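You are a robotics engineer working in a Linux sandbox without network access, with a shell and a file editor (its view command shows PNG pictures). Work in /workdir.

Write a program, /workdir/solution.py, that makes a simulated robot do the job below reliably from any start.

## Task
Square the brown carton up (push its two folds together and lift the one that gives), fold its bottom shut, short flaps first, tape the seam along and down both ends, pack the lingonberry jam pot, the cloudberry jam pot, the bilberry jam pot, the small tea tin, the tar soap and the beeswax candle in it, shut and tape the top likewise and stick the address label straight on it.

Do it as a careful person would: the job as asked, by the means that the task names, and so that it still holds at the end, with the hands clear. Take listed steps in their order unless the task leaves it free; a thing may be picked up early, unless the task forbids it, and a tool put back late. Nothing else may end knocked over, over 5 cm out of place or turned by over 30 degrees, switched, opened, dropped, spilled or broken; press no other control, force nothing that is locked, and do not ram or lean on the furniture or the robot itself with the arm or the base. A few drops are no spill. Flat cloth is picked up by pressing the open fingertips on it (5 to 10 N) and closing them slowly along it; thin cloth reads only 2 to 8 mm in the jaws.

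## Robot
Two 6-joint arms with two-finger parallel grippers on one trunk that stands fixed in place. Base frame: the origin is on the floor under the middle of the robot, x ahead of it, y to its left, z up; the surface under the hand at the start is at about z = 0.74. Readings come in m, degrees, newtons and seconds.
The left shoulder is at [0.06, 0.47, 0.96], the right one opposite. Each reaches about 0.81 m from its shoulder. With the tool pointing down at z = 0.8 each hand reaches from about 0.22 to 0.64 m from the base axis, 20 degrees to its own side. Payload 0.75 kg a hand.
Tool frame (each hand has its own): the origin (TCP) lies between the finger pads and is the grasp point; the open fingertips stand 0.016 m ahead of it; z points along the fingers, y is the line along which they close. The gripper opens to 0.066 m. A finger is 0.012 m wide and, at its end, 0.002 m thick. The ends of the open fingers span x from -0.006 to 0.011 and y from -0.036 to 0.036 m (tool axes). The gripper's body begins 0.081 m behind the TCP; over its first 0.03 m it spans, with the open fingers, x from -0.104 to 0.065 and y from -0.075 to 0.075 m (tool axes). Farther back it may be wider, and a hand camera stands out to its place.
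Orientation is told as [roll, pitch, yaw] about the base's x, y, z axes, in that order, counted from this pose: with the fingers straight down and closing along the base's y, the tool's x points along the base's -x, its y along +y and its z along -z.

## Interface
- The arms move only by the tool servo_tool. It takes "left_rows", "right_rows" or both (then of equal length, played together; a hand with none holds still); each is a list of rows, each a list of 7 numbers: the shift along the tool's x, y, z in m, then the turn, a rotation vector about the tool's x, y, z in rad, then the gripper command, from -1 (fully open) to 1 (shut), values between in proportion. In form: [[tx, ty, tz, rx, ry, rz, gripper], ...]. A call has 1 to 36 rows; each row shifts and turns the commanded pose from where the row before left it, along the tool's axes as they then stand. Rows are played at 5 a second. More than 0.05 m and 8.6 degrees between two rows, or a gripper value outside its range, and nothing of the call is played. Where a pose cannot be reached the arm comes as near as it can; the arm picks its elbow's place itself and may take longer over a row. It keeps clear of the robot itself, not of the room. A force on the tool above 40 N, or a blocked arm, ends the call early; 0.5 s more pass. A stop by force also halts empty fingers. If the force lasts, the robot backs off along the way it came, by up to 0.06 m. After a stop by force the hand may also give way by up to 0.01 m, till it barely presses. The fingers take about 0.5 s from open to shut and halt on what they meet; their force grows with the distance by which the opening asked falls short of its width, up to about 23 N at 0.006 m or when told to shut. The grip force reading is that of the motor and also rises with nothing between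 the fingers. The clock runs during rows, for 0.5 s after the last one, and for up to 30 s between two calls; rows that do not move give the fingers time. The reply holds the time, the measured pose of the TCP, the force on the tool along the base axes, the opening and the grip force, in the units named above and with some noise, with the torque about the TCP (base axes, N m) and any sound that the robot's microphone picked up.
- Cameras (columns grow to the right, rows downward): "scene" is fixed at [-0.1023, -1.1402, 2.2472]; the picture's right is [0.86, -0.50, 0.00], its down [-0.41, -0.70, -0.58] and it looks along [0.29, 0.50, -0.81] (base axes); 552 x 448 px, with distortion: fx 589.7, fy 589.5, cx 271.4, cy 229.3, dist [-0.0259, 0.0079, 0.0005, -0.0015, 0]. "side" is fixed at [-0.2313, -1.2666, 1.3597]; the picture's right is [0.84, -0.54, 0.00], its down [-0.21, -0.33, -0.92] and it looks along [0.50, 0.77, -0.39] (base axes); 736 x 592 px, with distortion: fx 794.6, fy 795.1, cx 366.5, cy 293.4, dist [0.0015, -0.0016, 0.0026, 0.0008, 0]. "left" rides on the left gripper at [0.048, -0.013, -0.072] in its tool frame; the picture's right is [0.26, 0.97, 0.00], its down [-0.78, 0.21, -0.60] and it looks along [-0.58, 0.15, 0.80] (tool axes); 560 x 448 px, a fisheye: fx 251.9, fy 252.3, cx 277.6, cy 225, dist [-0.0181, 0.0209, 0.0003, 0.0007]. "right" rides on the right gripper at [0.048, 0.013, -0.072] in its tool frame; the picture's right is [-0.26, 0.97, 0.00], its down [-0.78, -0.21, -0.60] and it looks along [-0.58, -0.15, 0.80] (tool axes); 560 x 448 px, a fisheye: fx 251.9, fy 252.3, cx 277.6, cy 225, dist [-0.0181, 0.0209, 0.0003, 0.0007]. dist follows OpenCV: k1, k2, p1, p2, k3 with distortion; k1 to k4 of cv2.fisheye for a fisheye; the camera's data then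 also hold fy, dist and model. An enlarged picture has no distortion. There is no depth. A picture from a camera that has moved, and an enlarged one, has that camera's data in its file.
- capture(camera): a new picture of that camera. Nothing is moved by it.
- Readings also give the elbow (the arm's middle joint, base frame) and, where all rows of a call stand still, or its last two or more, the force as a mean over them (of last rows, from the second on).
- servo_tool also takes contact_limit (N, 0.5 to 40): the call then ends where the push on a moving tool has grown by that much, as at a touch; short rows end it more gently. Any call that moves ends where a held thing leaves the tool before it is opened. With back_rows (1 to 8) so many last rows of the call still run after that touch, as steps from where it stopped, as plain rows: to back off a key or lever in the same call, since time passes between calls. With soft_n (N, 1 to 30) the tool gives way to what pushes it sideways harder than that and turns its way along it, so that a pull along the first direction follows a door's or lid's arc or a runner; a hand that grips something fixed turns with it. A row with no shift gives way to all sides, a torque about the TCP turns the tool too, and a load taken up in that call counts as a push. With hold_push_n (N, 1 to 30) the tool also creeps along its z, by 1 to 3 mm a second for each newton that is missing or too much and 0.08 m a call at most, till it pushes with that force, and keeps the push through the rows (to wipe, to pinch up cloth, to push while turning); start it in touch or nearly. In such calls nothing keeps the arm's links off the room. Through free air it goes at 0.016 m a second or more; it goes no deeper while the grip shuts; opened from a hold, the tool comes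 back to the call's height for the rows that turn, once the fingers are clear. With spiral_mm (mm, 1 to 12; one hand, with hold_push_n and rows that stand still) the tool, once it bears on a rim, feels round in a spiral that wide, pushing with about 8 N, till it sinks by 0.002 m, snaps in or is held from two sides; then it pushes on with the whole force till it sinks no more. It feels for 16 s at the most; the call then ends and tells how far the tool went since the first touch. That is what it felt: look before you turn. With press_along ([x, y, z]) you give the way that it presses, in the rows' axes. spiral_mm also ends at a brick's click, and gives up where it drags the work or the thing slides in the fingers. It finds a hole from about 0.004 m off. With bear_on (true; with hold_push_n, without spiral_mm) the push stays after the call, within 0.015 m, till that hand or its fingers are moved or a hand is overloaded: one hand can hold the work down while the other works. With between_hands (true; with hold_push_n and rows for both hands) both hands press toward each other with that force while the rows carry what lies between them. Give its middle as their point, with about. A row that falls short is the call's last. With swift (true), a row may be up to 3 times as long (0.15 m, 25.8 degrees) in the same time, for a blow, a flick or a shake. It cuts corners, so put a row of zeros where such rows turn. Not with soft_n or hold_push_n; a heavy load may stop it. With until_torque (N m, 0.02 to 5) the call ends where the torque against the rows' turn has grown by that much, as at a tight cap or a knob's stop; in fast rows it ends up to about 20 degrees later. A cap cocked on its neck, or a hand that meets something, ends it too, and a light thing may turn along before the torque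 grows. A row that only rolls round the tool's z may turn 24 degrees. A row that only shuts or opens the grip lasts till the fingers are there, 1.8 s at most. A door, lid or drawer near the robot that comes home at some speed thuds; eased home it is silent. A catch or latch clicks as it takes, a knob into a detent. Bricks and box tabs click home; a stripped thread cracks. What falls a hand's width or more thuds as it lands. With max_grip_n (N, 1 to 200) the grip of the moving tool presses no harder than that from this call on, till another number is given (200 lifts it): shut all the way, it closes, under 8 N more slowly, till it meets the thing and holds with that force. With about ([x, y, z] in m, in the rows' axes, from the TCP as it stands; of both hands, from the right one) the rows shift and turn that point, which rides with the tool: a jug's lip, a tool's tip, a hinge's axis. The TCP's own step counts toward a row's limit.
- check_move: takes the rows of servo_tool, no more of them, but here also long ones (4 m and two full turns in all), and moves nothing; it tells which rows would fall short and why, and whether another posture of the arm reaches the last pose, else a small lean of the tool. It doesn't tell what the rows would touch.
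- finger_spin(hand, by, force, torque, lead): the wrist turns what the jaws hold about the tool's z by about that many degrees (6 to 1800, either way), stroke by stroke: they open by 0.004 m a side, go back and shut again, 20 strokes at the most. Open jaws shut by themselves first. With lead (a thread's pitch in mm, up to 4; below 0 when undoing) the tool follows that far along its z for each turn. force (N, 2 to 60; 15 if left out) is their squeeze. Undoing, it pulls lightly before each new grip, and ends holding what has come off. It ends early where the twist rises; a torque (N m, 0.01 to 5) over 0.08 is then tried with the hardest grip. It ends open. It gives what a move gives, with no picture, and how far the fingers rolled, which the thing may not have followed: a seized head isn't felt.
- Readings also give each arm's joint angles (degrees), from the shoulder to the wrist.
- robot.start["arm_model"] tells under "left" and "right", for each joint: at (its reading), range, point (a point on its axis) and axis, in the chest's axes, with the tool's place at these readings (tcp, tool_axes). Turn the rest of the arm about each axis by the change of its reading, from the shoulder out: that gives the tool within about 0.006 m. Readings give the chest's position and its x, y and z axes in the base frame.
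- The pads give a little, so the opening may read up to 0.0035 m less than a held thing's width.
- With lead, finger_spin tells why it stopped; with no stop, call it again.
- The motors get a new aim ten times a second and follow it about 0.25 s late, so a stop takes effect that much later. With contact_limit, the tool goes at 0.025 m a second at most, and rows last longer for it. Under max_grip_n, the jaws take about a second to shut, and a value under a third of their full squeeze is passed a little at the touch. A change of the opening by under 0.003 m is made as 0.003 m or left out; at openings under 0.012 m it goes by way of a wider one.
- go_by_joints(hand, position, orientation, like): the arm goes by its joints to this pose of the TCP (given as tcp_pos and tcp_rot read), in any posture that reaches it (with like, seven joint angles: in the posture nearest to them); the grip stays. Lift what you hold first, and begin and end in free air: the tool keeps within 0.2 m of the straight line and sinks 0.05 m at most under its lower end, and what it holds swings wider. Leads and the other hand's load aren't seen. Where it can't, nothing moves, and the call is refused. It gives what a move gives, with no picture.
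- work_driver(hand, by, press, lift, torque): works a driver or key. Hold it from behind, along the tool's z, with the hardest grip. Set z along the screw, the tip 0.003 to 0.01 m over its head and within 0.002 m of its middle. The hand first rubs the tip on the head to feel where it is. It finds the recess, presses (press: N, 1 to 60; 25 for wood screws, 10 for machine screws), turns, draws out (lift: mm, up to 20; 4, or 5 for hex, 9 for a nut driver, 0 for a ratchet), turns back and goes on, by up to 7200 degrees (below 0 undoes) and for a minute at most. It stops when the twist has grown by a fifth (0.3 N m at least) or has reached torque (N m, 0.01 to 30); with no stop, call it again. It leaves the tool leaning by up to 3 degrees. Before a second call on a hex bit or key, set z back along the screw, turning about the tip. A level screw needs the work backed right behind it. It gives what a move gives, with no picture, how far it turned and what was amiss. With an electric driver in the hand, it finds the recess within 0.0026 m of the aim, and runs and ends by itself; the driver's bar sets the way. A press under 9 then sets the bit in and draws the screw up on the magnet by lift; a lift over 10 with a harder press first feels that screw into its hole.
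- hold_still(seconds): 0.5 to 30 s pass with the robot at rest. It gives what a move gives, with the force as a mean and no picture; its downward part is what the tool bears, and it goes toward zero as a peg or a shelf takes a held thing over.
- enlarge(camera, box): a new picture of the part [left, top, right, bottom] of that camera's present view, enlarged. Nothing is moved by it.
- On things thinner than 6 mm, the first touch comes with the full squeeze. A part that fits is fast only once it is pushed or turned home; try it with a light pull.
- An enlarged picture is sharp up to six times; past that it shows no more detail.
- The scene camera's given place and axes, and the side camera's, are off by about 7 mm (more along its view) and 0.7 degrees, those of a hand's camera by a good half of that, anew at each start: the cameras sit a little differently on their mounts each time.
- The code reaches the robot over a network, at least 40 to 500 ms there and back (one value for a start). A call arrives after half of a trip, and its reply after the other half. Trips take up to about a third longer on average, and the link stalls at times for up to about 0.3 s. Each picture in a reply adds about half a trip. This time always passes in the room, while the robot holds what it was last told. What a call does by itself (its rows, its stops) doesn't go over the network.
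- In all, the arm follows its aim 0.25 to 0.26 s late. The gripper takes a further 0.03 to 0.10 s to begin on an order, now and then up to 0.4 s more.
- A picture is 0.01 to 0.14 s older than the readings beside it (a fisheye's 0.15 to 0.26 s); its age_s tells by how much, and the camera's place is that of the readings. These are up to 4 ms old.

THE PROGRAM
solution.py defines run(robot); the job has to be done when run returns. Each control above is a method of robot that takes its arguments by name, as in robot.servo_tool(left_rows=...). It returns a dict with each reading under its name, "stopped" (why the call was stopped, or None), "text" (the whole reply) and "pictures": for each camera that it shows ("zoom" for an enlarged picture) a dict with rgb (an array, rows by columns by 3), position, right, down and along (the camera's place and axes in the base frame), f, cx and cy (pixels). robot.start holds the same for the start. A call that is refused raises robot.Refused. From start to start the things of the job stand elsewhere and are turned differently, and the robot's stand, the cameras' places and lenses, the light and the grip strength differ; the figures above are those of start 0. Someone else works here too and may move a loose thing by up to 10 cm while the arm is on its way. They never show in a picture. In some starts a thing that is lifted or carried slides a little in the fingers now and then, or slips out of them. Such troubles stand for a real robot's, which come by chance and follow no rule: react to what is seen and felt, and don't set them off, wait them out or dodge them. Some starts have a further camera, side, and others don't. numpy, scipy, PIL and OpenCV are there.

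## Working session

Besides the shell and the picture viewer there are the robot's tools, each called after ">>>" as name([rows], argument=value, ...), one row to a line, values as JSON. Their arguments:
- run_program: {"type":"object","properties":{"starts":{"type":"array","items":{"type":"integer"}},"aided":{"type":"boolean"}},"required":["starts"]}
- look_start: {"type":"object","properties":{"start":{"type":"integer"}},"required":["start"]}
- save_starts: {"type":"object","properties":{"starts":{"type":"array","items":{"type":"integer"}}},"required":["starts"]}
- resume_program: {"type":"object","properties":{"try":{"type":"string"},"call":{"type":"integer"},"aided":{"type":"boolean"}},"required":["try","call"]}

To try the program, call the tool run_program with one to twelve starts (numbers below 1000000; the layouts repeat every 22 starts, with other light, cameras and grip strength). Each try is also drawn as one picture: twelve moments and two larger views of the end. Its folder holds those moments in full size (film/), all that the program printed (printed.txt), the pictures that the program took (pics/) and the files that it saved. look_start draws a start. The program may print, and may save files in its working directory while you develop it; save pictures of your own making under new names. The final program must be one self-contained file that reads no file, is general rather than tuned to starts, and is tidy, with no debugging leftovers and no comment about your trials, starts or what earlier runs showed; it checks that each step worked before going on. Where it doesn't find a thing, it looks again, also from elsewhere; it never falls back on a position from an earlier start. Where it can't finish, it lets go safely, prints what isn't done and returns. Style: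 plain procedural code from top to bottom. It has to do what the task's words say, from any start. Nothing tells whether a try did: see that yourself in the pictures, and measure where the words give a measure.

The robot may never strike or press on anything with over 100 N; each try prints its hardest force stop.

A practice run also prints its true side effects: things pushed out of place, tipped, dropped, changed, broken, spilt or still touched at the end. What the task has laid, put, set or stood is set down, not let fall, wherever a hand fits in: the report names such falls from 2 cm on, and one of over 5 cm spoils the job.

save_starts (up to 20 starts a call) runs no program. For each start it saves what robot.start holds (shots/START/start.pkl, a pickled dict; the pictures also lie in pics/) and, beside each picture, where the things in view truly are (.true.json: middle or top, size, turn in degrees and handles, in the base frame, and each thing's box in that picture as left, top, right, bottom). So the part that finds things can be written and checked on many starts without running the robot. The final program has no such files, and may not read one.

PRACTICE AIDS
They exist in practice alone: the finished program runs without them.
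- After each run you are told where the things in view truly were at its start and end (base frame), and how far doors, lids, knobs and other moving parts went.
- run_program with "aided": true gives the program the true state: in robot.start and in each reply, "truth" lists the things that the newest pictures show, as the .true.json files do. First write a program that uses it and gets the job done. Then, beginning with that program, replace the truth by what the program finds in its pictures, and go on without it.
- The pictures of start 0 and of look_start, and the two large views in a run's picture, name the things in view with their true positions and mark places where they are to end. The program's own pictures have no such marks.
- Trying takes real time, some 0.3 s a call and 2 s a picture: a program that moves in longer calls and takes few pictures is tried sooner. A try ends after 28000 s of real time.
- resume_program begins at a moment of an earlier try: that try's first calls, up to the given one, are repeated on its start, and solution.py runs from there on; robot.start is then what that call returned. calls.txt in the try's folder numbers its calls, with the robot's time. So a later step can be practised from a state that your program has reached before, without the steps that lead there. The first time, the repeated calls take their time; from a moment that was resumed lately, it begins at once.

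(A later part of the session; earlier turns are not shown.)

```bash
cd /workdir; cat src/c_goods.py; cat dev/x.py; cat dev/aid.py; cat dev/geo.py
```

```text
# ---------------------------------------------------------------- handling the goods

GOODS = {  # height and width in the fingers
    'lingonberry jam pot': (0.063, 0.048), 'cloudberry jam pot': (0.063, 0.048), 'bilberry jam pot': (0.063, 0.048),
    'small tea tin': (0.068, 0.05), 'tar soap': (0.026, 0.044), 'beeswax candle': (0.058, 0.042)}
SOAP = 'tar soap'


def hand_outline(opening):
    """Points on the hand, in the tool's axes."""
    points = []
    for z, x0, x1, y in ((0.016, -0.005, 0.009, 0.003), (-0.005, -0.011, 0.015, 0.012), (-0.026, -0.018, 0.022, 0.021),
                         (-0.047, -0.025, 0.028, 0.029)):
        points += [(x, s * (y + opening / 2), z) for x in (x0, x1) for s in (-1, 1)]
    points += [(x, y, z) for x in (-0.035, 0.027) for y in np.linspace(-0.075, 0.075, 5) for z in (-0.068, -0.1)]
    for x, z in ((0.065, -0.066), (0.065, -0.088), (-0.064, -0.113), (-0.102, -0.096), (-0.112, -0.13)):
        points += [(x, y, z) for y in (-0.023, 0.023)]
    points += [(x, y, z) for x, y in ((0.032, 0), (-0.032, 0), (0, 0.032), (0, -0.032)) for z in (-0.13, -0.17, -0.21)]
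    return np.array(points)


HAND_OUTLINE = {OPEN: hand_outline(0.066), SHUT: hand_outline(0)}


def block(centre, az, length, width, rounding, height):
    """An upright block: half its length and width, grown by rounding."""
    return vec(centre[0], centre[1], az, length, width, rounding, TABLE + height)


def good_block(name):
    centre, az = S['goods'][name]
    height, width = GOODS[name]
    return block(centre, az, 0.033, 0.022, 0, height) if name == SOAP else block(centre, 0, 0, 0, width / 2, height)


def fixtures():
    """The gun, the label on its feeder, the robot's stand and the leaning sheet."""
    (gun, gun_az), (label, label_az), (sheet, sheet_az) = S['gun'], S['label'], S['sheet']
    blocks = [block(gun + 0.033 * heading(gun_az), 0, 0, 0, 0.056, 0.058), block(gun, gun_az, 0.155, 0.04, 0, 0.05),
              block(label + 0.026 * heading(label_az), label_az, 0.06, 0.06, 0, 0.076),
              block(label, label_az, 0.057, 0.038, 0, 0.076), block(vec(-0.13, 0), 0, 0.3, 0.7, 0, 0.093)]
    return blocks + [block(sheet + (0.2 + 0.5 * h) * heading(sheet_az), sheet_az, 0.2, 0.22, 0, h + 0.04)
                     for h in np.arange(0, 0.3, 0.04)]


def obstacles(but=None):
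    """All that stands on the table; the carton comes last."""
    blocks = fixtures() + [good_block(name) for name in S['goods'] if name != but]
    if 'box' in S:
        return blocks + [block(*S['box'], LONG + 0.005, SHORT + 0.005, 0, S['crease'] + FLAP)]
    (O, az), angle = S['carton'], math.radians(S['wall angle'])
    return blocks + [block(O + 0.075 * math.cos(angle) * heading(az), az, 0.107 + 0.075 * abs(math.cos(angle)), 0.123, 0, 0.009 + 0.15 * math.sin(angle))]


def clearance(points, blocks):
    """How far each point is from the nearest block."""
    B = np.array(blocks)
    d = points[:, None, :2] - B[:, :2]
    cos, sin = np.cos(np.radians(B[:, 2])), np.sin(np.radians(B[:, 2]))
    u, v = np.abs(d[..., 0] * cos + d[..., 1] * sin) - B[:, 3], np.abs(d[..., 1] * cos - d[..., 0] * sin) - B[:, 4]
    flat = np.hypot(np.maximum(u, 0), np.maximum(v, 0)) + np.minimum(np.maximum(u, v), 0) - B[:, 5]
    return np.maximum(flat, points[:, None, 2] - B[:, 6]).min(axis=1)


def room_for(pose, blocks):
    return clearance(HAND_OUTLINE[SHUT if SHUT in pose[2:] else OPEN] @ pose[1].T + pose[0], blocks).min()


def grasps(hand, name, centre, az, tilt, depth, slack=0):
    """The ways to hold a good that stands at a place, best first. The jaws may be askew on the soap by slack."""
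    blocks, found = obstacles(but=name), []
    turns = [(a, 0) for a in range(-180, 180, 15)]
    if name == SOAP and az is not None:
        turns = [(az + half + askew, askew) for half in (0, 180) for askew in range(-slack, slack + 1, 8)]
    for a, askew in turns:
        pose = (centre + (GOODS[name][0] - depth) * Z, pointing(a, 90 - tilt))
        easy = min(max(ease(reach, q) for q in qs) for reach, qs in (postures(hand, *raised(pose, h)) for h in (0, 0.07)))
        room = room_for(pose, blocks) if easy > 2 else 0
        if room > 0.007:
            found.append((min(room, 0.035) + 0.0005 * (min(easy, 25) - abs(askew)), pose))
    return sorted(found, key=lambda g: -g[0])


def carry_path(name, first, last):
    """The lowest clear way from one grasp to another."""
    blocks = obstacles(but=name)
    for height in (0.04, 0.07, 0.125, 0.23):
        path = [raised(first, height), *between(raised(first, height), raised(last, height), 24)]
        feet = np.array([p * vec(1, 1, 0) + (TABLE + height - 0.005) * Z for p, R in path[1:-1]])
        if clearance(feet, blocks).min() > 0.045 and min(room_for(pose, blocks) for pose in path[3:-3]) > 0.02:
            break
    return [first, path[0], path[12], path[-1], last]


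def plan_shift(name, spots, usable=lambda centre, az: True):
    """A hand and a path that take a good to the first of the spots that will do."""
    centre, az = S['goods'][name]
    depths = {tilt: 0.003 + tilt / 9000 if name == SOAP else 0.012 + tilt / 9000 for tilt in (0, 15, 30, 45, 60)}
    picks = {(h, t): grasps(h, name, centre, az, t, depths[t], 24)[:4] for t in depths for h in HANDS}
    for spot in spots:
        plans = []
        for (hand, tilt), options in picks.items():
            puts = grasps(hand, name, spot, None, tilt, depths[tilt]) if options else []
            plans += [(min(a[0], b[0]) + 0.2 * max(a[0], b[0]) - 0.0003 * tilt - 0.001 * steps_for(a[1], b[1], 1, 20), hand, a[1], b[1])
                      for a in options for b in puts]
        for _, hand, first, last in sorted(plans, key=lambda plan: -plan[0])[:25]:
            if usable(spot, azimuth(last[1][:, 1]) - 90):
                path = carry_path(name, first, last)
                if best_posture(hand, [hover(first), *path, hover(last)])[0] > 1:
                    return hand, path
    return None


def hover(grasp, distance=0.17):
    """The pose from which the hand comes down to a grasp."""
    p, R = grasp[:2]
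    return p + distance * unit(Z - R[:, 2]), R, OPEN


def park(hand):
    """Take a hand out of the other one's way."""
    pose = (SHOULDER[hand] + vec(0.3, -0.15 if hand == 'left' else 0.0, 0.1), STRAIGHT_DOWN, OPEN)
    if np.linalg.norm(tool(hand)[0] - pose[0]) > 0.03:
        travel(hand, pose)


def pick_up(hand, name, path):
    """Look at a good from close by and grip it. Tells whether it is in the hand."""
    park('left' if hand == 'right' else 'right')
    before, before_az = S['goods'][name]
    p, R = path[0]
    travel(hand, hover(path[0]), *path)
    go(hand, hover(path[0], 0.09))
    find_good(hand, name)
    centre, az = S['goods'].get(name, (None, None))
    if centre is None or np.linalg.norm(centre - before) > 0.03 or (name == SOAP and abs(wrap(az - before_az, 180)) > 20):
        lift_off(hand)
        return False
    pose = (p + centre - before, turn(Z, wrap(az - before_az, 180) if name == SOAP else 0) @ R)
    go(hand, hover(pose, 0.04))
    trim(hand)
    if go(hand, pose, speed=0.08) and tool(hand)[0][2] < pose[0][2] + 0.009:
        set_grip(hand, SHUT, rest=5)
        if holding(hand, name):
            return True
        set_grip(hand, OPEN)
    lift_off(hand)
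    return False


def back_off(hand, name):
    """Draw the open hand back from a good and see where that stands."""
    pose = S['aim'][hand]
    go(hand, hover(pose, 0.09))
    find_good(hand, name)
    go(hand, hover(pose))


def holding(hand, name):
    return abs(gap(hand) - GOODS[name][1]) < 0.007


def lift_good(hand, name, pose):
    """Lift a gripped good. A rising hand falls well short, so it is asked for more."""
    S['bias'][hand][2] += 0.012
    if not go(hand, pose, speed=0.1) or not holding(hand, name):
        return False
    trim(hand, gain=0.4)
    return True


def shift_good(name, spots, usable=lambda centre, az: True):
    """Try to set a good down at another spot on the table."""
    plan = plan_shift(name, spots, usable)
    if plan is None:
        raise GiveUp(f'no way to move the {name}')
    hand, path = plan
    if not pick_up(hand, name, path):
        return
    put = path[-1]
    if lift_good(hand, name, path[1]) and go(hand, *path[2:-1], raised(put, 0.02), speed=0.13) and holding(hand, name):
        trim(hand)
        go(hand, put, speed=0.05)
        S['goods'][name] = (put[0] * vec(1, 1, 0) + TABLE * Z, azimuth(put[1][:, 1]) - 90)
    set_grip(hand, OPEN, rest=3)
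    back_off(hand, name)


def free_spots(name, keep_out=()):
    """The places on the table where a good could stand with room for the fingers."""
    spots = S['table']
    spots = spots[clearance(spots, obstacles(but=name)) > 0.052]
    return spots[clearance(spots, keep_out) > 0.028] if len(keep_out) else spots


def work_area():
    """What the hands and the carton sweep over till the box is packed."""
    (O, az), (P, pop_az), (W, box_az) = S['carton'], S['pop place'], S['box place']
    start, goal, askew = O + 0.075 * heading(az), P + 0.075 * heading(pop_az), wrap(az - pop_az)
    margin = np.interp(abs(askew), [7, 30], [0.01, 0.04])
    zones = [block(start + s * (goal - start), az, 0.19, 0.13, 0, 1) for s in np.linspace(0.2, 1, 5)]
    zones += [block(goal, pop_az + s * askew, 0.18, 0.123, margin, 1) for s in np.linspace(0, 1, 6)]
    return zones + [block(P + 0.055 * heading(pop_az), pop_az, 0.325, 0.1, 0, 1),
                    block(P - 0.2 * heading(pop_az + 90), pop_az, 0.1, 0.2, 0, 1),
                    block(W - 0.05 * heading(box_az + 90), box_az, 0.095, 0.34, 0, 1),
                    block(W - 0.07 * heading(box_az + 90), box_az, LONG + 0.05, SHORT + 0.12, 0, 1)]


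def clear_work_area():
    for _ in range(14):
        zones = work_area()
        blocking = [name for name, (centre, _) in S['goods'].items() if clearance(centre[None], zones)[0] < 0.018]
        if not blocking:
            return
        for name in sorted(blocking, key=lambda n: -S['goods'][n][0][1]):
            spots = free_spots(name, zones + [block(*obstacles()[-1][:2][None], S['carton'][1], 0.182, 0.123, 0.07, 1)])
            room = np.minimum(clearance(spots, obstacles(but=name)), 0.08)
            out_of_reach = np.linalg.norm((spots - SHOULDER['right'])[:, :2], axis=1) > 0.58
            order = np.argsort(0.4 * np.linalg.norm(spots - S['goods'][name][0], axis=1) - 4 * room + 0.3 * out_of_reach)
            spots = spots[np.r_[order[:3], order[3::8]]]
            if plan_shift(name, spots):
                shift_good(name, spots)
                break
        else:
            break
    raise GiveUp('the goods could not be moved out of the way')


# ---------------------------------------------------------------- packing

SLOTS = dict(zip(GOODS, ((1, -1), (-1, -1), (1, 1), (-1, 1), (0, 1), (0, -1))))  # along and across the box


def packing_hold(name):
    """The lean that lifts the hand's camera bracket over the flaps, and how deep the fingers reach down the good."""
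    return (28, -0.004) if name == SOAP else (12, 0.003)


def plan_packing(name, centre, az):
    """The right hand's path that takes a good into its slot. The hand rolls to reach into the corners."""
    c, box_az = S['box']
    e, f = axes_of(box_az)
    (along, across), (tilt, depth) = SLOTS[name], packing_hold(name)
    hold = GOODS[name][0] - depth
    level = pointing(box_az + 90 * across, 90 - tilt)
    R = turn(f, -20 * along) @ level
    slot = c + 0.048 * along * e + 0.034 * across * f + (0.022 + 0.94 * hold if along else 0.013 + hold) * Z
    entry = slot * vec(1, 1, 0) - 0.008 * across * f - 0.008 * along * e + (TABLE + LOW + FLAP + 0.025 + hold) * Z
    for _, first in grasps('right', name, centre, az, tilt, depth)[:8]:
        top = hover(first, (entry[2] - first[0][2]) * 0.98)[:2]
        a0 = azimuth(first[1][:, 1]) - 90
        for swing in sorted(wrap(box_az + 90 * across - a0) + vec(0, -360, 360), key=abs)[:2]:
            way = [(top[0] + s * (entry - top[0]), pointing(a0 + s * swing, 90 - tilt)) for s in (0.25, 0.5, 0.75, 1)]
            path = [first, raised(first, 0.03), top, *way, (entry, R), (entry * vec(1, 1, 0) + (slot[2] + 0.03) * Z, R), (slot, R)]
            if best_posture('right', path)[0] > 1:
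                return path
    return None


def pack_good(name, path):
    if not pick_up('right', name, path):
        return
    if lift_good('right', name, path[1]) and go('right', *path[2:-2], speed=0.15) and holding('right', name):
        trim('right', free=Z)
        go('right', path[-2], speed=0.1)
        trim('right')
        go('right', path[-1], speed=0.05)
        set_grip('right', grip_for(GOODS[name][1] + 0.01), rest=3)
        peek(LOW)
        go('right', path[-2], raised(path[-3], 0.02), speed=0.1)
        del S['goods'][name]
    set_grip('right', OPEN, rest=0)


def pack():
    for name in GOODS:
        for _ in range(6):
            if name not in S['goods']:
                break
            path = plan_packing(name, *S['goods'][name])
            if path:
                pack_good(name, path)
                find_box(LOW, 'packing')
                continue
            spots = free_spots(name, [block(*S['box'], LONG + 0.05, SHORT + 0.08, 0, 1)])
            spots = spots[np.argsort(np.linalg.norm(spots[:, :2] - vec(0.36, -0.01), axis=1))[:40]]
            shift_good(name, spots, lambda centre, az: plan_packing(name, centre, az) is not None)
        else:
            raise GiveUp(f'the {name} is not packed')


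def choose_places():
    """Where the carton is popped open and where the box stands: in both arms' reach and clear of what must stay."""
    edge, gun_y = S['table'][:, 0].min() - 0.035, S['gun'][0][1]
    fixed, y = fixtures(), max(-0.18, gun_y + 0.4)
    far_edge = np.array([(0.123, s, TABLE) for s in np.arange(-0.27, 0.23, 0.02)])
    for x in np.arange(np.clip(S['carton'][0][0], edge + 0.12, 0.42), 0.305, -0.005):
        if clearance(far_edge + vec(x, y, 0), fixed).min() > 0.025:
            break
    S['pop place'] = (vec(x, y, TABLE), -87.0)
    for x in np.arange(max(0.37, edge + 0.112), edge + 0.11, -0.01):
        if clearance(vec(x + 0.14, -0.125, TABLE)[None], fixed)[0] > 0.05:
            break
    S['box place'] = (vec(x, -0.115, TABLE), -5.0)
    S['packing place'] = (vec(max(0.37, x), -0.25, TABLE), -2.0)
OFFS={0:(0,-.035),1:(0,0),2:(-.05,.03),3:(0,0),4:(-.02,.08),5:(-.045,-.04),6:(.0,.13),7:(-.045,-.09),8:(0,0),9:(.03,.1),10:(.03,-.07),11:(0,.15),12:(.05,.15),13:(0,-.1),14:(.01,.1),15:(.02,-.1),16:(.04,.04),17:(-.02,.07),18:(.05,.15),19:(-.01,.02),20:(-.02,.02),21:(-.01,-.03)}
def flat(t): return vec(*t['centre'][:2],TABLE)
def peek(height): snap(S['box'][0]+height*Z,0.4)
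SURVEY=(('left',0.34,0.28,90),('left',0.42,0.18,72),('left',0.33,0.04,90),('right',0.34,-0.8,90),('right',0.42,-0.62,72),('right',0.34,-0.5,90),('right',0.42,-0.27,72),('right',0.34,-0.17,90))
def survey():
    S.update({'goods':{},'gun':(vec(5,5,0),0),'label':(vec(5,5,0),0),'sheet':(vec(5,5,0),0),'carton':(vec(5,5,0),0),'wall angle':2})
    for h,x,y,pitch in SURVEY:
        travel(h,(vec(x,y,1.05),pointing(0,pitch))); call('capture',camera=h)
    park('left'); park('right'); call('capture',camera='scene')
    T=DEV['T']
    if 'red tape gun' not in T or 'brown carton' not in T:
        for y in (-0.7,-0.55,-0.3,-0.15): snap(vec(0.48,y,0.77),0.25)
    S['goods']={n:(flat(T[n]),T[n]['yaw']) for n in GOODS}
    S['gun']=(flat(T['red tape gun']),T['red tape gun']['yaw']); S['label']=(flat(T['address label']),T['address label']['yaw']+90)
    S['carton']=(flat(T['brown carton']),T['brown carton']['yaw'])
    dx=np.clip(S['label'][0][0]-0.605,-.05,.05); dy=np.clip((S['label'][0][1]+0.02+S['gun'][0][1]+0.66)/2,-.1,.15)
    S['sheet']=(vec(0.7+dx,-0.36+dy,TABLE),0.)
    S['table']=np.array([(x,y,TABLE) for x in np.arange(0.25+dx+0.035,0.72,0.015) for y in np.arange(-0.9+dy,0.29+dy-0.035,0.015)])
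    choose_places(); log('places',S['pop place'],S['box place'],'gun',S['gun'],'carton',S['carton'])
def find_good(hand,name):
    call('capture',camera=hand)
    if name not in DEV['last']: snap(S['goods'][name][0]+0.03*Z,0.15)
    t=DEV['T'][name]; log('  ',name,t['centre'],t['yaw'],'tilt',t.get('tilt'),name in DEV['last']); S['goods'][name]=(flat(t),t['yaw'])
def find_gun():
    call('capture',camera='right')
    if 'red tape gun' not in DEV['last']: snap(S['gun'][0],0.2)
    t=DEV['T']['red tape gun']; S['gun']=(flat(t),t['yaw']); log('   gun',t['centre'],t['yaw'],t['tilt'])
def look_at(hand,target,az,pitch,distance):
    R=pointing(az,pitch); travel(hand,(target-distance*R[:,2],R,OPEN)); return call('capture',camera=hand)
def root():
    L=DEV['last']
    if 'brown carton' in L: return L['brown carton']
    t=L['inside']; return dict(yaw=t['yaw'],centre=np.array(t['top'])+0.042*heading(t['yaw']+90))
def find_carton():
    O,az=S['carton']; m=O+0.075*heading(az)
    travel('right',(vec(m[0]-0.02,m[1],1.03),pointing(0),OPEN)); call('capture',camera='right'); snap(m,0.45,('scene','side'))
    t=root(); S['carton']=(flat(t),t['yaw']); log('   carton',S['carton'][0].round(3),S['carton'][1])
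def find_tube():
    O,az=S['carton']; look_at('right',O+0.08*Z,az+140,45,0.28); snap(O+0.07*Z,0.4,('scene','side'))
    t=DEV['T']['brown carton']; S['carton']=(flat(t),t['yaw']); S['wall angle']=DEV['T']['right wall']['now']
def find_box(height,state):
    c,az=S['box']; P=c+(height-0.01)*Z
    if state in('open','taped'): look_at('left',P,az-90,52,0.26)
    if state!='packing': look_at('right',P,az+90,52,0.26)
    else: call('capture',camera='right')
    if state in('left','held'): call('capture',camera='left')
    if state!='packing': snap(P,0.42,('scene',))
    snap(P,0.4); T=DEV['T']; t=T['brown carton']; k=T['back wall']
    c=(flat(t)+flat(k))/2; az=wrap(t['yaw'],180); S['box']=(c,az); log('   box',state,c.round(3),az)
    side='bottom' if height==HIGH else 'top'; names=dict(zip(('far','near','left','right'),('left','right','front','back') if height==HIGH else ('right','left','front','back')))
    S['flaps']={k:T.get(f'{n} {side} flap',{'now':0})['now'] for k,n in names.items()}; log('   flaps',S['flaps'])
    if abs(t['tilt']-90)>6: raise GiveUp('box tipped')
def true_gun(t):
    from scipy.optimize import least_squares
    c=vec(*t['centre']); h=vec(*t['handles'][0]); R0=tool('right')[1]@GUN_IN_HAND.T
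    def res(v):
        R=spin(v)@R0
        return np.r_[(c+R@vec(-0.094,-0.0175,0)-h)/0.0007,(np.degrees(np.arccos(R[2,2]))-t['tilt'])/0.4,wrap(azimuth(R[:,0])-t['yaw'])/1.0,v/0.3]
    return c,spin(least_squares(res,np.zeros(3)).x)@R0
def true_roller():
    t=DEV['last'].get('red tape gun'); T=DEV['T']
    if not t: return None
    g,R=true_gun(t); b=T['brown carton']; az=wrap(b['yaw'],180); c=(flat(b)+flat(T['back wall']))/2; e,f=axes_of(az); d=g+R@vec(0.1415,-0.0505,0)-c
    return vec(d@e,d@f,d[2]-S['crease']-0.014),np.degrees(np.arctan2(R[:,0]@e,-R[2,0])),t['tilt'],wrap(azimuth(R[:,2])+90-az),c,az
def peek_roller():
    c,az=S['box']; a=roller_place(); snap(c+a[0]*heading(az)+(S['crease']+0.05)*Z,0.36)
    if 'red tape gun' not in DEV['last']: snap(c+a[0]*heading(az)+(S['crease']+0.05)*Z,0.36,('scene',))
    r=true_roller()
    if r: log('   ROLLER true',(r[0]*1000+vec(0,0,12)).round(),'lean %.0f tilt %d yaw %.0f'%r[1:4],'read',(a*1000).round(),'box',r[4].round(3),r[5])
def peek_carton(): snap(S['carton'][0]+0.07*Z,0.4)
def sq():
    for h in (0.007,0.004,0.009):
        ok=pop_open(h); log('GAVE WAY',ok,h); peek_carton()
        if ok: break
        lift_off('right'); lift_off('left'); find_carton()
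    fold_over(); find_tube()
def st(): stand_up(*S['box place']); find_box(HIGH,'open'); S['hand yaw']=0.8*(S['box'][1]-S['box place'][1]); rebox()
def flip():
    find_box(HIGH,'taped'); c,az=S['box']; turn_over(float(np.clip(c[1]-S['gun'][0][1]-0.42,-0.03,0.08))); find_box(LOW,'open')
def rebox(place='box place'): bring_box(*S[place])
def find_label(hand):
    call('capture',camera=hand)
    if 'address label' not in DEV['last']: snap(S['label'][0]+0.07*Z,0.2)
    t=DEV['T']['address label']; S['label']=(flat(t),t['yaw']+90)
def peek_label():
    snap(S['box'][0]+0.13*Z,0.25,('scene','side')); t=DEV['T']['address label']; log('   LABEL',t['centre'],t['yaw'],t['tilt'],t['foot_top_z'],'address label' in DEV['last'])
def splay(): park('left'); splay_long_flaps(LOW); find_box(LOW,'open')
def label_askew(hand):
    call('capture',camera=hand); peek_label(); return wrap(DEV['T']['address label']['yaw']+90-DEV['T']['brown carton']['yaw'],180)
def lab(): find_box(LOW,'taped'); stick_label(); park('left'); park('right'); find_box(LOW,'taped'); peek_label()

# ================= development wrapper (not part of the final program)
import pickle, json, time, sys, traceback
DEV = {'n': 0, 'T': {}}
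def log(*a):
    with open('log.txt', 'a') as f: print(*a, file=f)
_call = call
def call(name, **args):
    DEV['n'] += 1
    try: r = _call(name, **args)
    except Exception as e:
        log(f"[{DEV['n']}] {name} REFUSED", e); raise
    if r.get('truth'):
        DEV['last'] = {t['name'].replace('brown carton ', ''): t for t in r['truth']}; DEV['T'].update(DEV['last'])
    for c, p in r.get('pictures', {}).items():
        f = f"p{DEV['n']:03d}_{DEV.get('stage')}_{args.get('camera')}"
        cv2.imwrite(f + '.png', p['rgb'][..., ::-1])
        d = {k: (v.tolist() if hasattr(v, 'tolist') else v) for k, v in p.items() if k != 'rgb'}
        d['truth'] = r.get('truth'); d['now'] = {k: np.asarray(v).tolist() for k, v in S['now'].items() if k.startswith(HANDS)}
        json.dump(d, open(f + '.json', 'w'))
    extra = [l[:150] for l in r['text'].split('\n') if not l.startswith(('t:', 'left_', 'right_', 'chest', 'left joints allow', 'right joints allow', 'stops so far'))]
    if extra and name not in ('capture', 'enlarge'): log(f"[{DEV['n']}] !!", extra)
    return r
def show(h, tag=''):
    r = S['now']; p, R = tool(h); a = S['aim'][h]
    log(f"[{DEV['n']}] t{r['t']:.0f} {tag} {h[0]} p", p.round(3), 'e', ((p - a[0]) * 1000).round().astype(int), np.degrees(rotvec_of(R @ a[1].T)).round().astype(int), 'b', (S['bias'][h][:3] * 1000).round().astype(int),
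        'F', np.round(r[h + '_force']).astype(int), 'gap %.0f' % (gap(h) * 1000), 'j', joints(h).round().astype(int))
def where():
    return '/'.join(f'{f.name}:{f.lineno}' for f in traceback.extract_stack()[:-2] if f.name not in ('go', 'shift', 'set_grip', '<lambda>'))[-34:].split('/')[-1]
_move, _travel = move, travel
def move(left=None, right=None, **k):
    for h, w in zip(HANDS, (left, right)):
        if w:
            e = ease_along(h, joints(h), [S['aim'][h]] + list(w))
            if e < 0: log('   LOW EASE %.0f' % e, h, where())
    ok = _move(left, right, **k)
    for h, w in zip(HANDS, (left, right)):
        if w: show(h, where())
    return ok
def travel(h, *ways):
    e = best_posture(h, ways)[0]
    if e < 0: log('   LOW EASE (travel) %.0f' % e, h, where())
    _travel(h, *ways); show(h, 'T ' + where())
_detour = detour
def detour(*a):
    r = _detour(*a)
    if any(r): log('   detour', a[0], r)
    return r
def snap(P, size=0.4, cams=('side',)):
    for c in cams:
        if c not in DEV['cams']: c = 'scene'
        p = DEV['cams'][c]; d = np.asarray(P) - p['position']; z = d @ p['along']
        u = p['cx'] + p['f'] * (d @ p['right']) / z; v = p['cy'] + p['f'] * (d @ p['down']) / z; k = p['f'] * size / z / 2
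        W, H = (736, 592) if c == 'side' else (552, 448)
        u, v = np.clip(u, 20, W - 20), np.clip(v, 20, H - 20)
        call('enlarge', camera=c, box=[int(max(0, u - k * 1.2)), int(max(0, v - k)), int(min(W, u + k * 1.2)), int(min(H, v + k))])
    T = DEV.get('last', {}); b = T.get('brown carton', {})
    log('  @%d' % DEV['n'], ' '.join(''.join(w[0] for w in k.split()[:2]).replace('bw', 'K').replace('lw', 'L').replace('rw', 'R') + '=%.0f' % t['now'] for k, t in sorted(T.items()) if 'now' in t), b.get('centre'), b.get('yaw'), b.get('tilt'))
def run(robot):
    begin(robot)
    if RESUME:
        s, d = pickle.loads(RESUME); S.update(s); DEV.update(d)
    else:
        DEV['cams'] = {k: {a: b for a, b in v.items() if a != 'rgb'} for k, v in robot.start['pictures'].items()}
        DEV['T'] = {t['name'].replace('brown carton ', ''): t for t in robot.start.get('truth') or []}
    for name in STAGES:
        DEV['stage'] = name.split('(')[0]; log('==== ', name, DEV['n'], 't%.0f' % S['now']['t'], time.strftime('%H:%M:%S'))
        try: eval(name if '(' in name else name + '()')
        except GiveUp as e:
            log('GAVE UP', e); print('GAVE UP', name, e); break
        except Exception:
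            log(traceback.format_exc()); print(traceback.format_exc()[-600:]); break
        s = {k: v for k, v in S.items() if k != 'robot'}; s['now'] = {k: v for k, v in s['now'].items() if k != 'pictures'}
        pickle.dump((s, DEV), open(f"state_{DEV['n']}.pk", 'wb'))
    log('==== end', DEV['n'], 't%.0f' % S['now']['t'], time.strftime('%H:%M:%S'))
import numpy as np, cv2, json, glob, pickle
from scipy.spatial.transform import Rotation as Rot
def cam_axes(p): return np.array([p['right'],p['down'],p['along']],float)
def project(p,X):
    d=(np.atleast_2d(X)-np.array(p['position']))@cam_axes(p).T
    fy=p.get('fy',p['f'])
    if p.get('model')=='fisheye':
        r=np.hypot(d[:,0],d[:,1])+1e-12; th=np.arctan2(r,d[:,2]); k=p['dist']
        td=th*(1+k[0]*th**2+k[1]*th**4+k[2]*th**6+k[3]*th**8)
        x,y=d[:,0]*td/r,d[:,1]*td/r
    else:
        x,y=d[:,0]/d[:,2],d[:,1]/d[:,2]
        if p.get('model')=='radial':
            k=p['dist']; r2=x*x+y*y; s=1+k[0]*r2+k[1]*r2*r2
            x,y=x*s+2*k[2]*x*y+k[3]*(r2+2*x*x), y*s+k[2]*(r2+2*y*y)+2*k[3]*x*y
    return np.c_[p['cx']+p['f']*x,p['cy']+fy*y]
def rays(p,uv):
    uv=np.atleast_2d(uv).astype(float)
    x=(uv[:,0]-p['cx'])/p['f']; y=(uv[:,1]-p['cy'])/p.get('fy',p['f'])
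    if p.get('model')=='fisheye':
        td=np.hypot(x,y)+1e-12; th=td.copy(); k=p['dist']
        for _ in range(8): th=td/(1+k[0]*th**2+k[1]*th**4+k[2]*th**6+k[3]*th**8)
        d=np.c_[x/td*np.sin(th),y/td*np.sin(th),np.cos(th)]
    else:
        if p.get('model')=='radial':
            k=p['dist']; x0,y0=x,y
            for _ in range(6):
                r2=x*x+y*y; s=1+k[0]*r2+k[1]*r2*r2
                x,y=(x0-2*k[2]*x*y-k[3]*(r2+2*x*x))/s,(y0-k[2]*(r2+2*y*y)-2*k[3]*x*y)/s
        d=np.c_[x,y,np.ones_like(x)]; d/=np.linalg.norm(d,axis=1)[:,None]
    return d@cam_axes(p)
def on_plane(p,uv,z):
    d=rays(p,uv); o=np.array(p['position'])
    return o+d*((z-o[2])/d[:,2])[:,None]
def topview(p,x0,x1,y0,y1,z,res):
    xs=np.arange(x1,x0,-res); ys=np.arange(y1,y0,-res)
    X,Y=np.meshgrid(xs,ys,indexing='ij')
    uv=project(p,np.c_[X.ravel(),Y.ravel(),np.full(X.size,z)]).reshape(X.shape+(2,)).astype(np.float32)
    return cv2.remap(p['rgb'],uv[...,0],uv[...,1],cv2.INTER_LINEAR)
def load(f):
    p=json.load(open(f[:-4]+'.json')); p['rgb']=cv2.imread(f)[...,::-1].copy(); return p
def truth(s):
    T={}
    for f in glob.glob(f'/workdir/shots/{s}/pics/*.true.json'):
        for t in json.load(open(f))['things']: T.setdefault(t['name'],t)
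    return T
```

```bash
cd /workdir; ls runs | tail -20; ls runs/085_start14/*.png | sed 's/.*\///' | awk -F_ '{print $2"_"$3}' | sort | uniq -c | head -60; cat dev/mont.py dev/mk.py; cat runs/085_start14/p002_survey_left.json | head -c 1500
```

```text
079_start1
079_start11
079_start14
079_start8
080_start14
081_start14
082_start13
082_start14
083_start11
083_start13
083_start14
083_start9
084_start11
084_start13
084_start14
084_start9
085_start1
085_start14
085_start20
085_start8
      1 _
      8 clear_work
      2 flip_left.png
      2 flip_right.png
      2 flip_scene.png
      7 flip_side.png
      6 lab_left.png
      2 lab_right.png
      9 lab_scene.png
      9 lab_side.png
      4 pack_left.png
     16 pack_right.png
     13 pack_side.png
      6 place_carton
      2 rebox_left.png
      2 rebox_right.png
      2 rebox_scene.png
      2 rebox_side.png
     44 shut_flaps
      1 splay_left.png
      1 splay_right.png
      1 splay_scene.png
      1 splay_side.png
      1 sq_right.png
      1 sq_scene.png
     10 sq_side.png
      2 st_left.png
      2 st_right.png
      2 st_scene.png
      2 st_side.png
      3 survey_left.png
      5 survey_right.png
      1 survey_scene.png
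     33 tape_seam
import sys, cv2, numpy as np
def mont(files, out, cols=3, scale=1.0, labels=None):
    ims=[]
    for i,f in enumerate(files):
        im=cv2.imread(f) if isinstance(f,str) else f
        if im is None: im=np.zeros((448,560,3),np.uint8)
        if scale!=1: im=cv2.resize(im,None,fx=scale,fy=scale,interpolation=cv2.INTER_AREA if scale<1 else cv2.INTER_CUBIC)
        im=im.copy()
        lab=labels[i] if labels else (f[-28:] if isinstance(f,str) else str(i))
        cv2.putText(im,lab,(4,14),0,0.45,(0,0,0),3); cv2.putText(im,lab,(4,14),0,0.45,(0,255,255),1)
        ims.append(im)
    h=max(i.shape[0] for i in ims); w=max(i.shape[1] for i in ims)
    rows=(len(ims)+cols-1)//cols
    M=np.zeros((rows*h,cols*w,3),np.uint8)
    for k,im in enumerate(ims):
        M[(k//cols)*h:(k//cols)*h+im.shape[0],(k%cols)*w:(k%cols)*w+im.shape[1]]=im
    cv2.imwrite(out,M)
if __name__=='__main__':
    mont(sys.argv[4:],sys.argv[1],int(sys.argv[2]),float(sys.argv[3]))
# mk.py 'stage;stage' [run call] : builds solution.py = src/*.py + dev/aid.py + dev/x.py ; mk.py final : src only
import sys,glob
src='\n\n'.join(open(f).read() for f in sorted(glob.glob('/workdir/src/*.py')))
if sys.argv[1]!='final':
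    res=None
    if len(sys.argv)>2:
        f,=glob.glob(f'/workdir/runs/{sys.argv[2] if chr(95) in sys.argv[2] else sys.argv[2]+chr(42)}/state_{sys.argv[3]}.pk'); res=open(f,'rb').read(); print(f)
    src+=open('/workdir/dev/aid.py').read()+'\n'+open('/workdir/dev/x.py').read()+open('/workdir/dev/exp.py').read()+f"\nSTAGES={sys.argv[1].split(';')!r}\nRESUME={res!r}\n"
open('/workdir/solution.py','w').write(src)
{"position": [0.2949, 0.264, 1.1155], "right": [-0.2556, 0.9666, 0.0189], "down": [0.7874, 0.1969, 0.5841], "along": [0.5609, 0.1642, -0.8114], "f": 251.9, "cx": 277.6, "cy": 225.0, "fy": 252.3, "dist": [-0.0181, 0.0209, 0.0003, 0.0007], "model": "fisheye", "age_s": 0.219, "truth": [{"name": "brown carton", "centre": [0.492, -0.179, 0.742], "size": [0.21, 0.096, 0.004], "yaw": -90.0, "tilt": 0, "foot_top_z": [0.74, 0.743]}, {"name": "lingonberry jam pot", "centre": [0.463, 0.011, 0.771], "size": [0.048, 0.048, 0.063], "yaw": -120.0, "tilt": 0, "foot_top_z": [0.74, 0.803]}, {"name": "brown carton inside", "top": [0.45, -0.179, 0.818], "size": [0.198, 0.138], "yaw": -90.0}, {"name": "cloudberry jam pot", "centre": [0.335, 0.017, 0.771], "size": [0.048, 0.048, 0.063], "yaw": -67.0, "tilt": 0, "foot_top_z": [0.74, 0.803]}, {"name": "bilberry jam pot", "centre": [0.496, 0.105, 0.771], "size": [0.048, 0.048, 0.063], "yaw": -87.0, "tilt": 0, "foot_top_z": [0.74, 0.803]}, {"name": "small tea tin", "centre": [0.567, -0.004, 0.774], "size": [0.05, 0.05, 0.068], "yaw": 1.0, "tilt": 0, "foot_top_z": [0.74, 0.808]}, {"name": "tar soap", "centre": [0.554, 0.266, 0.753], "size": [0.066, 0.044, 0.026], "yaw": -61.0, "tilt": 0, "foot_top_z": [0.74, 0.766]}, {"name": "beeswax candle", "centre": [0.388, 0.128, 0.769], "size": [0.042, 0.042, 0.058], "yaw": 46.0, "tilt": 0, "foot_top_z":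 [0.74, 0.798]}, {"name": "address label", "centre": [0.616, 0.113, 0.815], "size": [0.076, 0.114, 0.0], "yaw":
```

```bash
cd /workdir; python3 dev/mont.py v/a.png 3 0.9 runs/085_start14/p0*_survey_*.png
```

```text
(no output)
```

View /workdir/v/a.png

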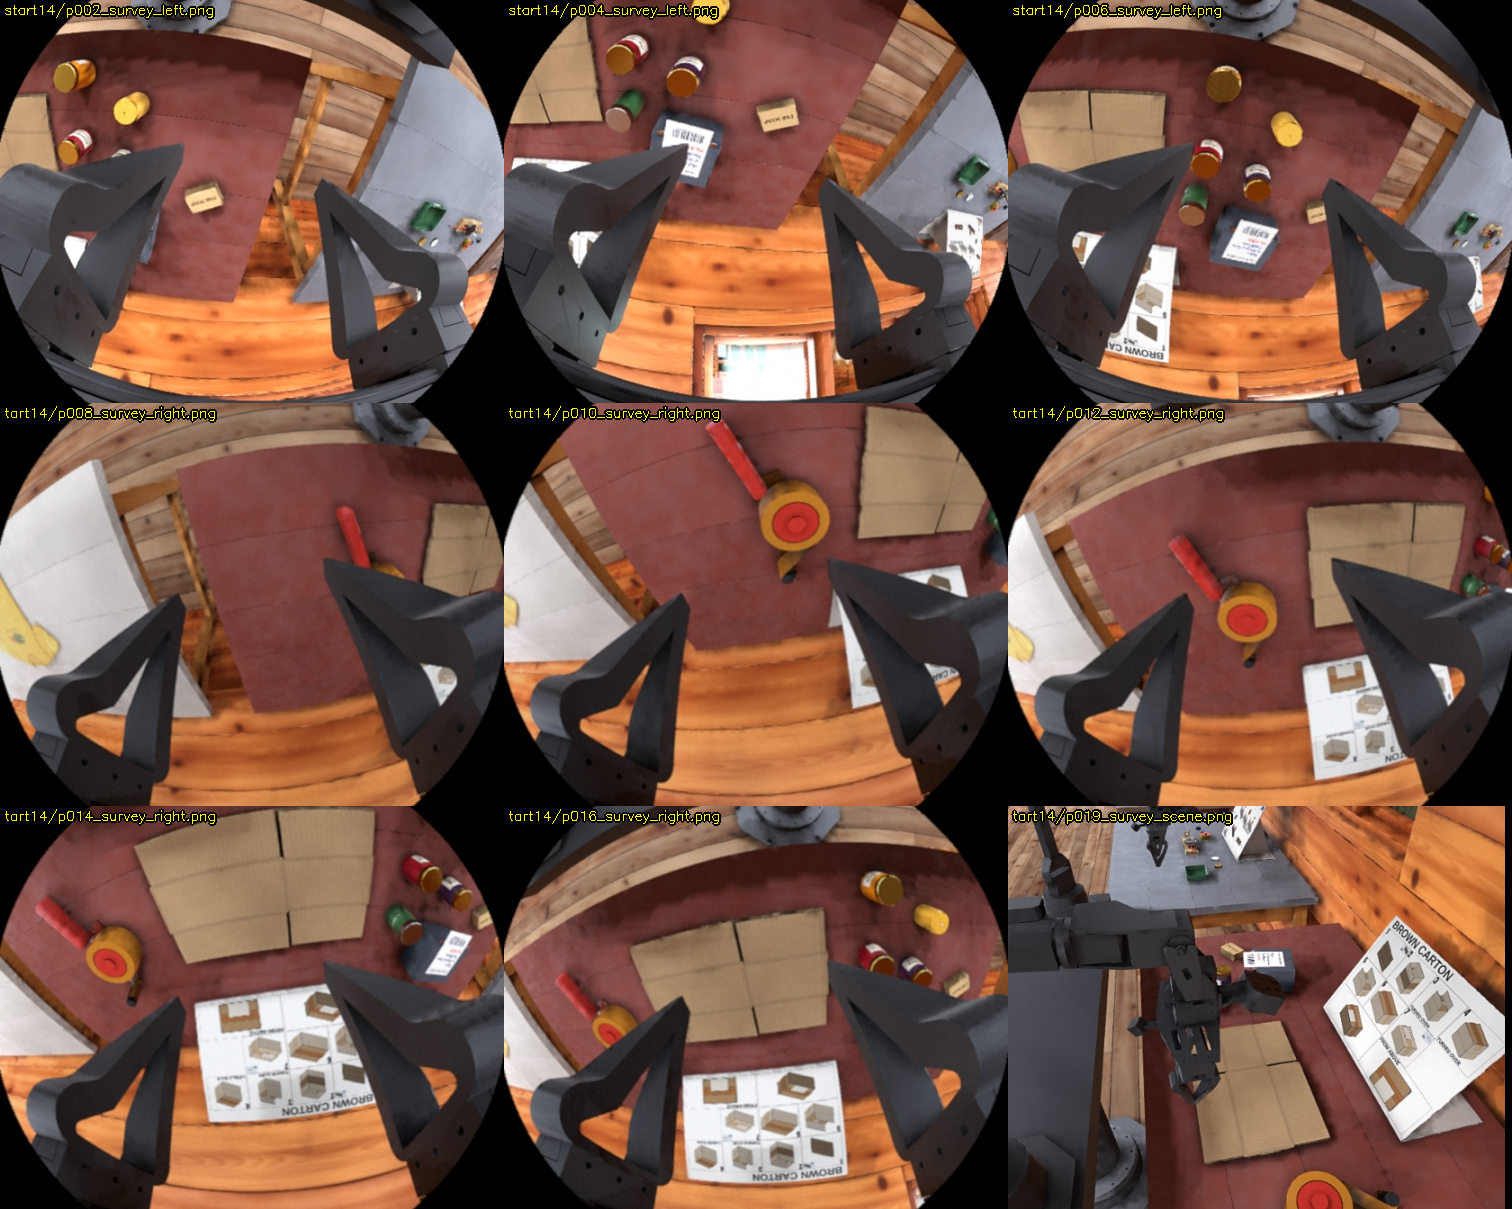

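```bash
cd /workdir; ls runs/085_start14/*.png | sed 's/.*\///' | grep -v side | grep -v -E "survey|clear|pack|tape_seam" | tr '\n' ' '; R=runs/085_start14; python3 dev/mont.py v/a.png 3 0.9 $(ls $R/*_sq_right.png $R/*_sq_scene.png | head -2) $(ls $R/*_st_left.png $R/*_st_right.png $R/*_st_scene.png| head -3)  $(ls $R/*_shut_flaps_{left,right,scene}.png | head -7)
```

```text
film.png p075_place_carton_right.png p076_place_carton_scene.png p089_place_carton_right.png p090_place_carton_scene.png p149_sq_right.png p150_sq_scene.png p163_st_left.png p166_st_right.png p167_st_scene.png p179_st_left.png p182_st_right.png p183_st_scene.png p192_shut_flaps_right.png p193_shut_flaps_scene.png p203_shut_flaps_right.png p204_shut_flaps_scene.png p219_shut_flaps_right.png p220_shut_flaps_left.png p221_shut_flaps_scene.png p226_shut_flaps_right.png p227_shut_flaps_left.png p228_shut_flaps_scene.png p247_shut_flaps_right.png p248_shut_flaps_left.png p249_shut_flaps_scene.png p378_flip_left.png p380_flip_right.png p381_flip_scene.png p410_flip_left.png p412_flip_right.png p413_flip_scene.png p425_rebox_left.png p428_rebox_right.png p429_rebox_scene.png p594_splay_left.png p597_splay_right.png p598_splay_scene.png p610_rebox_left.png p613_rebox_right.png p614_rebox_scene.png p623_shut_flaps_right.png p624_shut_flaps_scene.png p633_shut_flaps_right.png p634_shut_flaps_scene.png p649_shut_flaps_right.png p650_shut_flaps_left.png p651_shut_flaps_scene.png p656_shut_flaps_right.png p657_shut_flaps_left.png p658_shut_flaps_scene.png p677_shut_flaps_right.png p678_shut_flaps_left.png p679_shut_flaps_scene.png p809_lab_left.png p811_lab_right.png p812_lab_scene.png p818_lab_left.png p823_lab_left.png p824_lab_scene.png p827_lab_left.png p828_lab_scene.png p831_lab_left.png p832_lab_scene.png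 p836_lab_scene.png p840_lab_scene.png p859_lab_scene.png p865_lab_left.png p867_lab_right.png p868_lab_scene.png p870_lab_scene.png 
```

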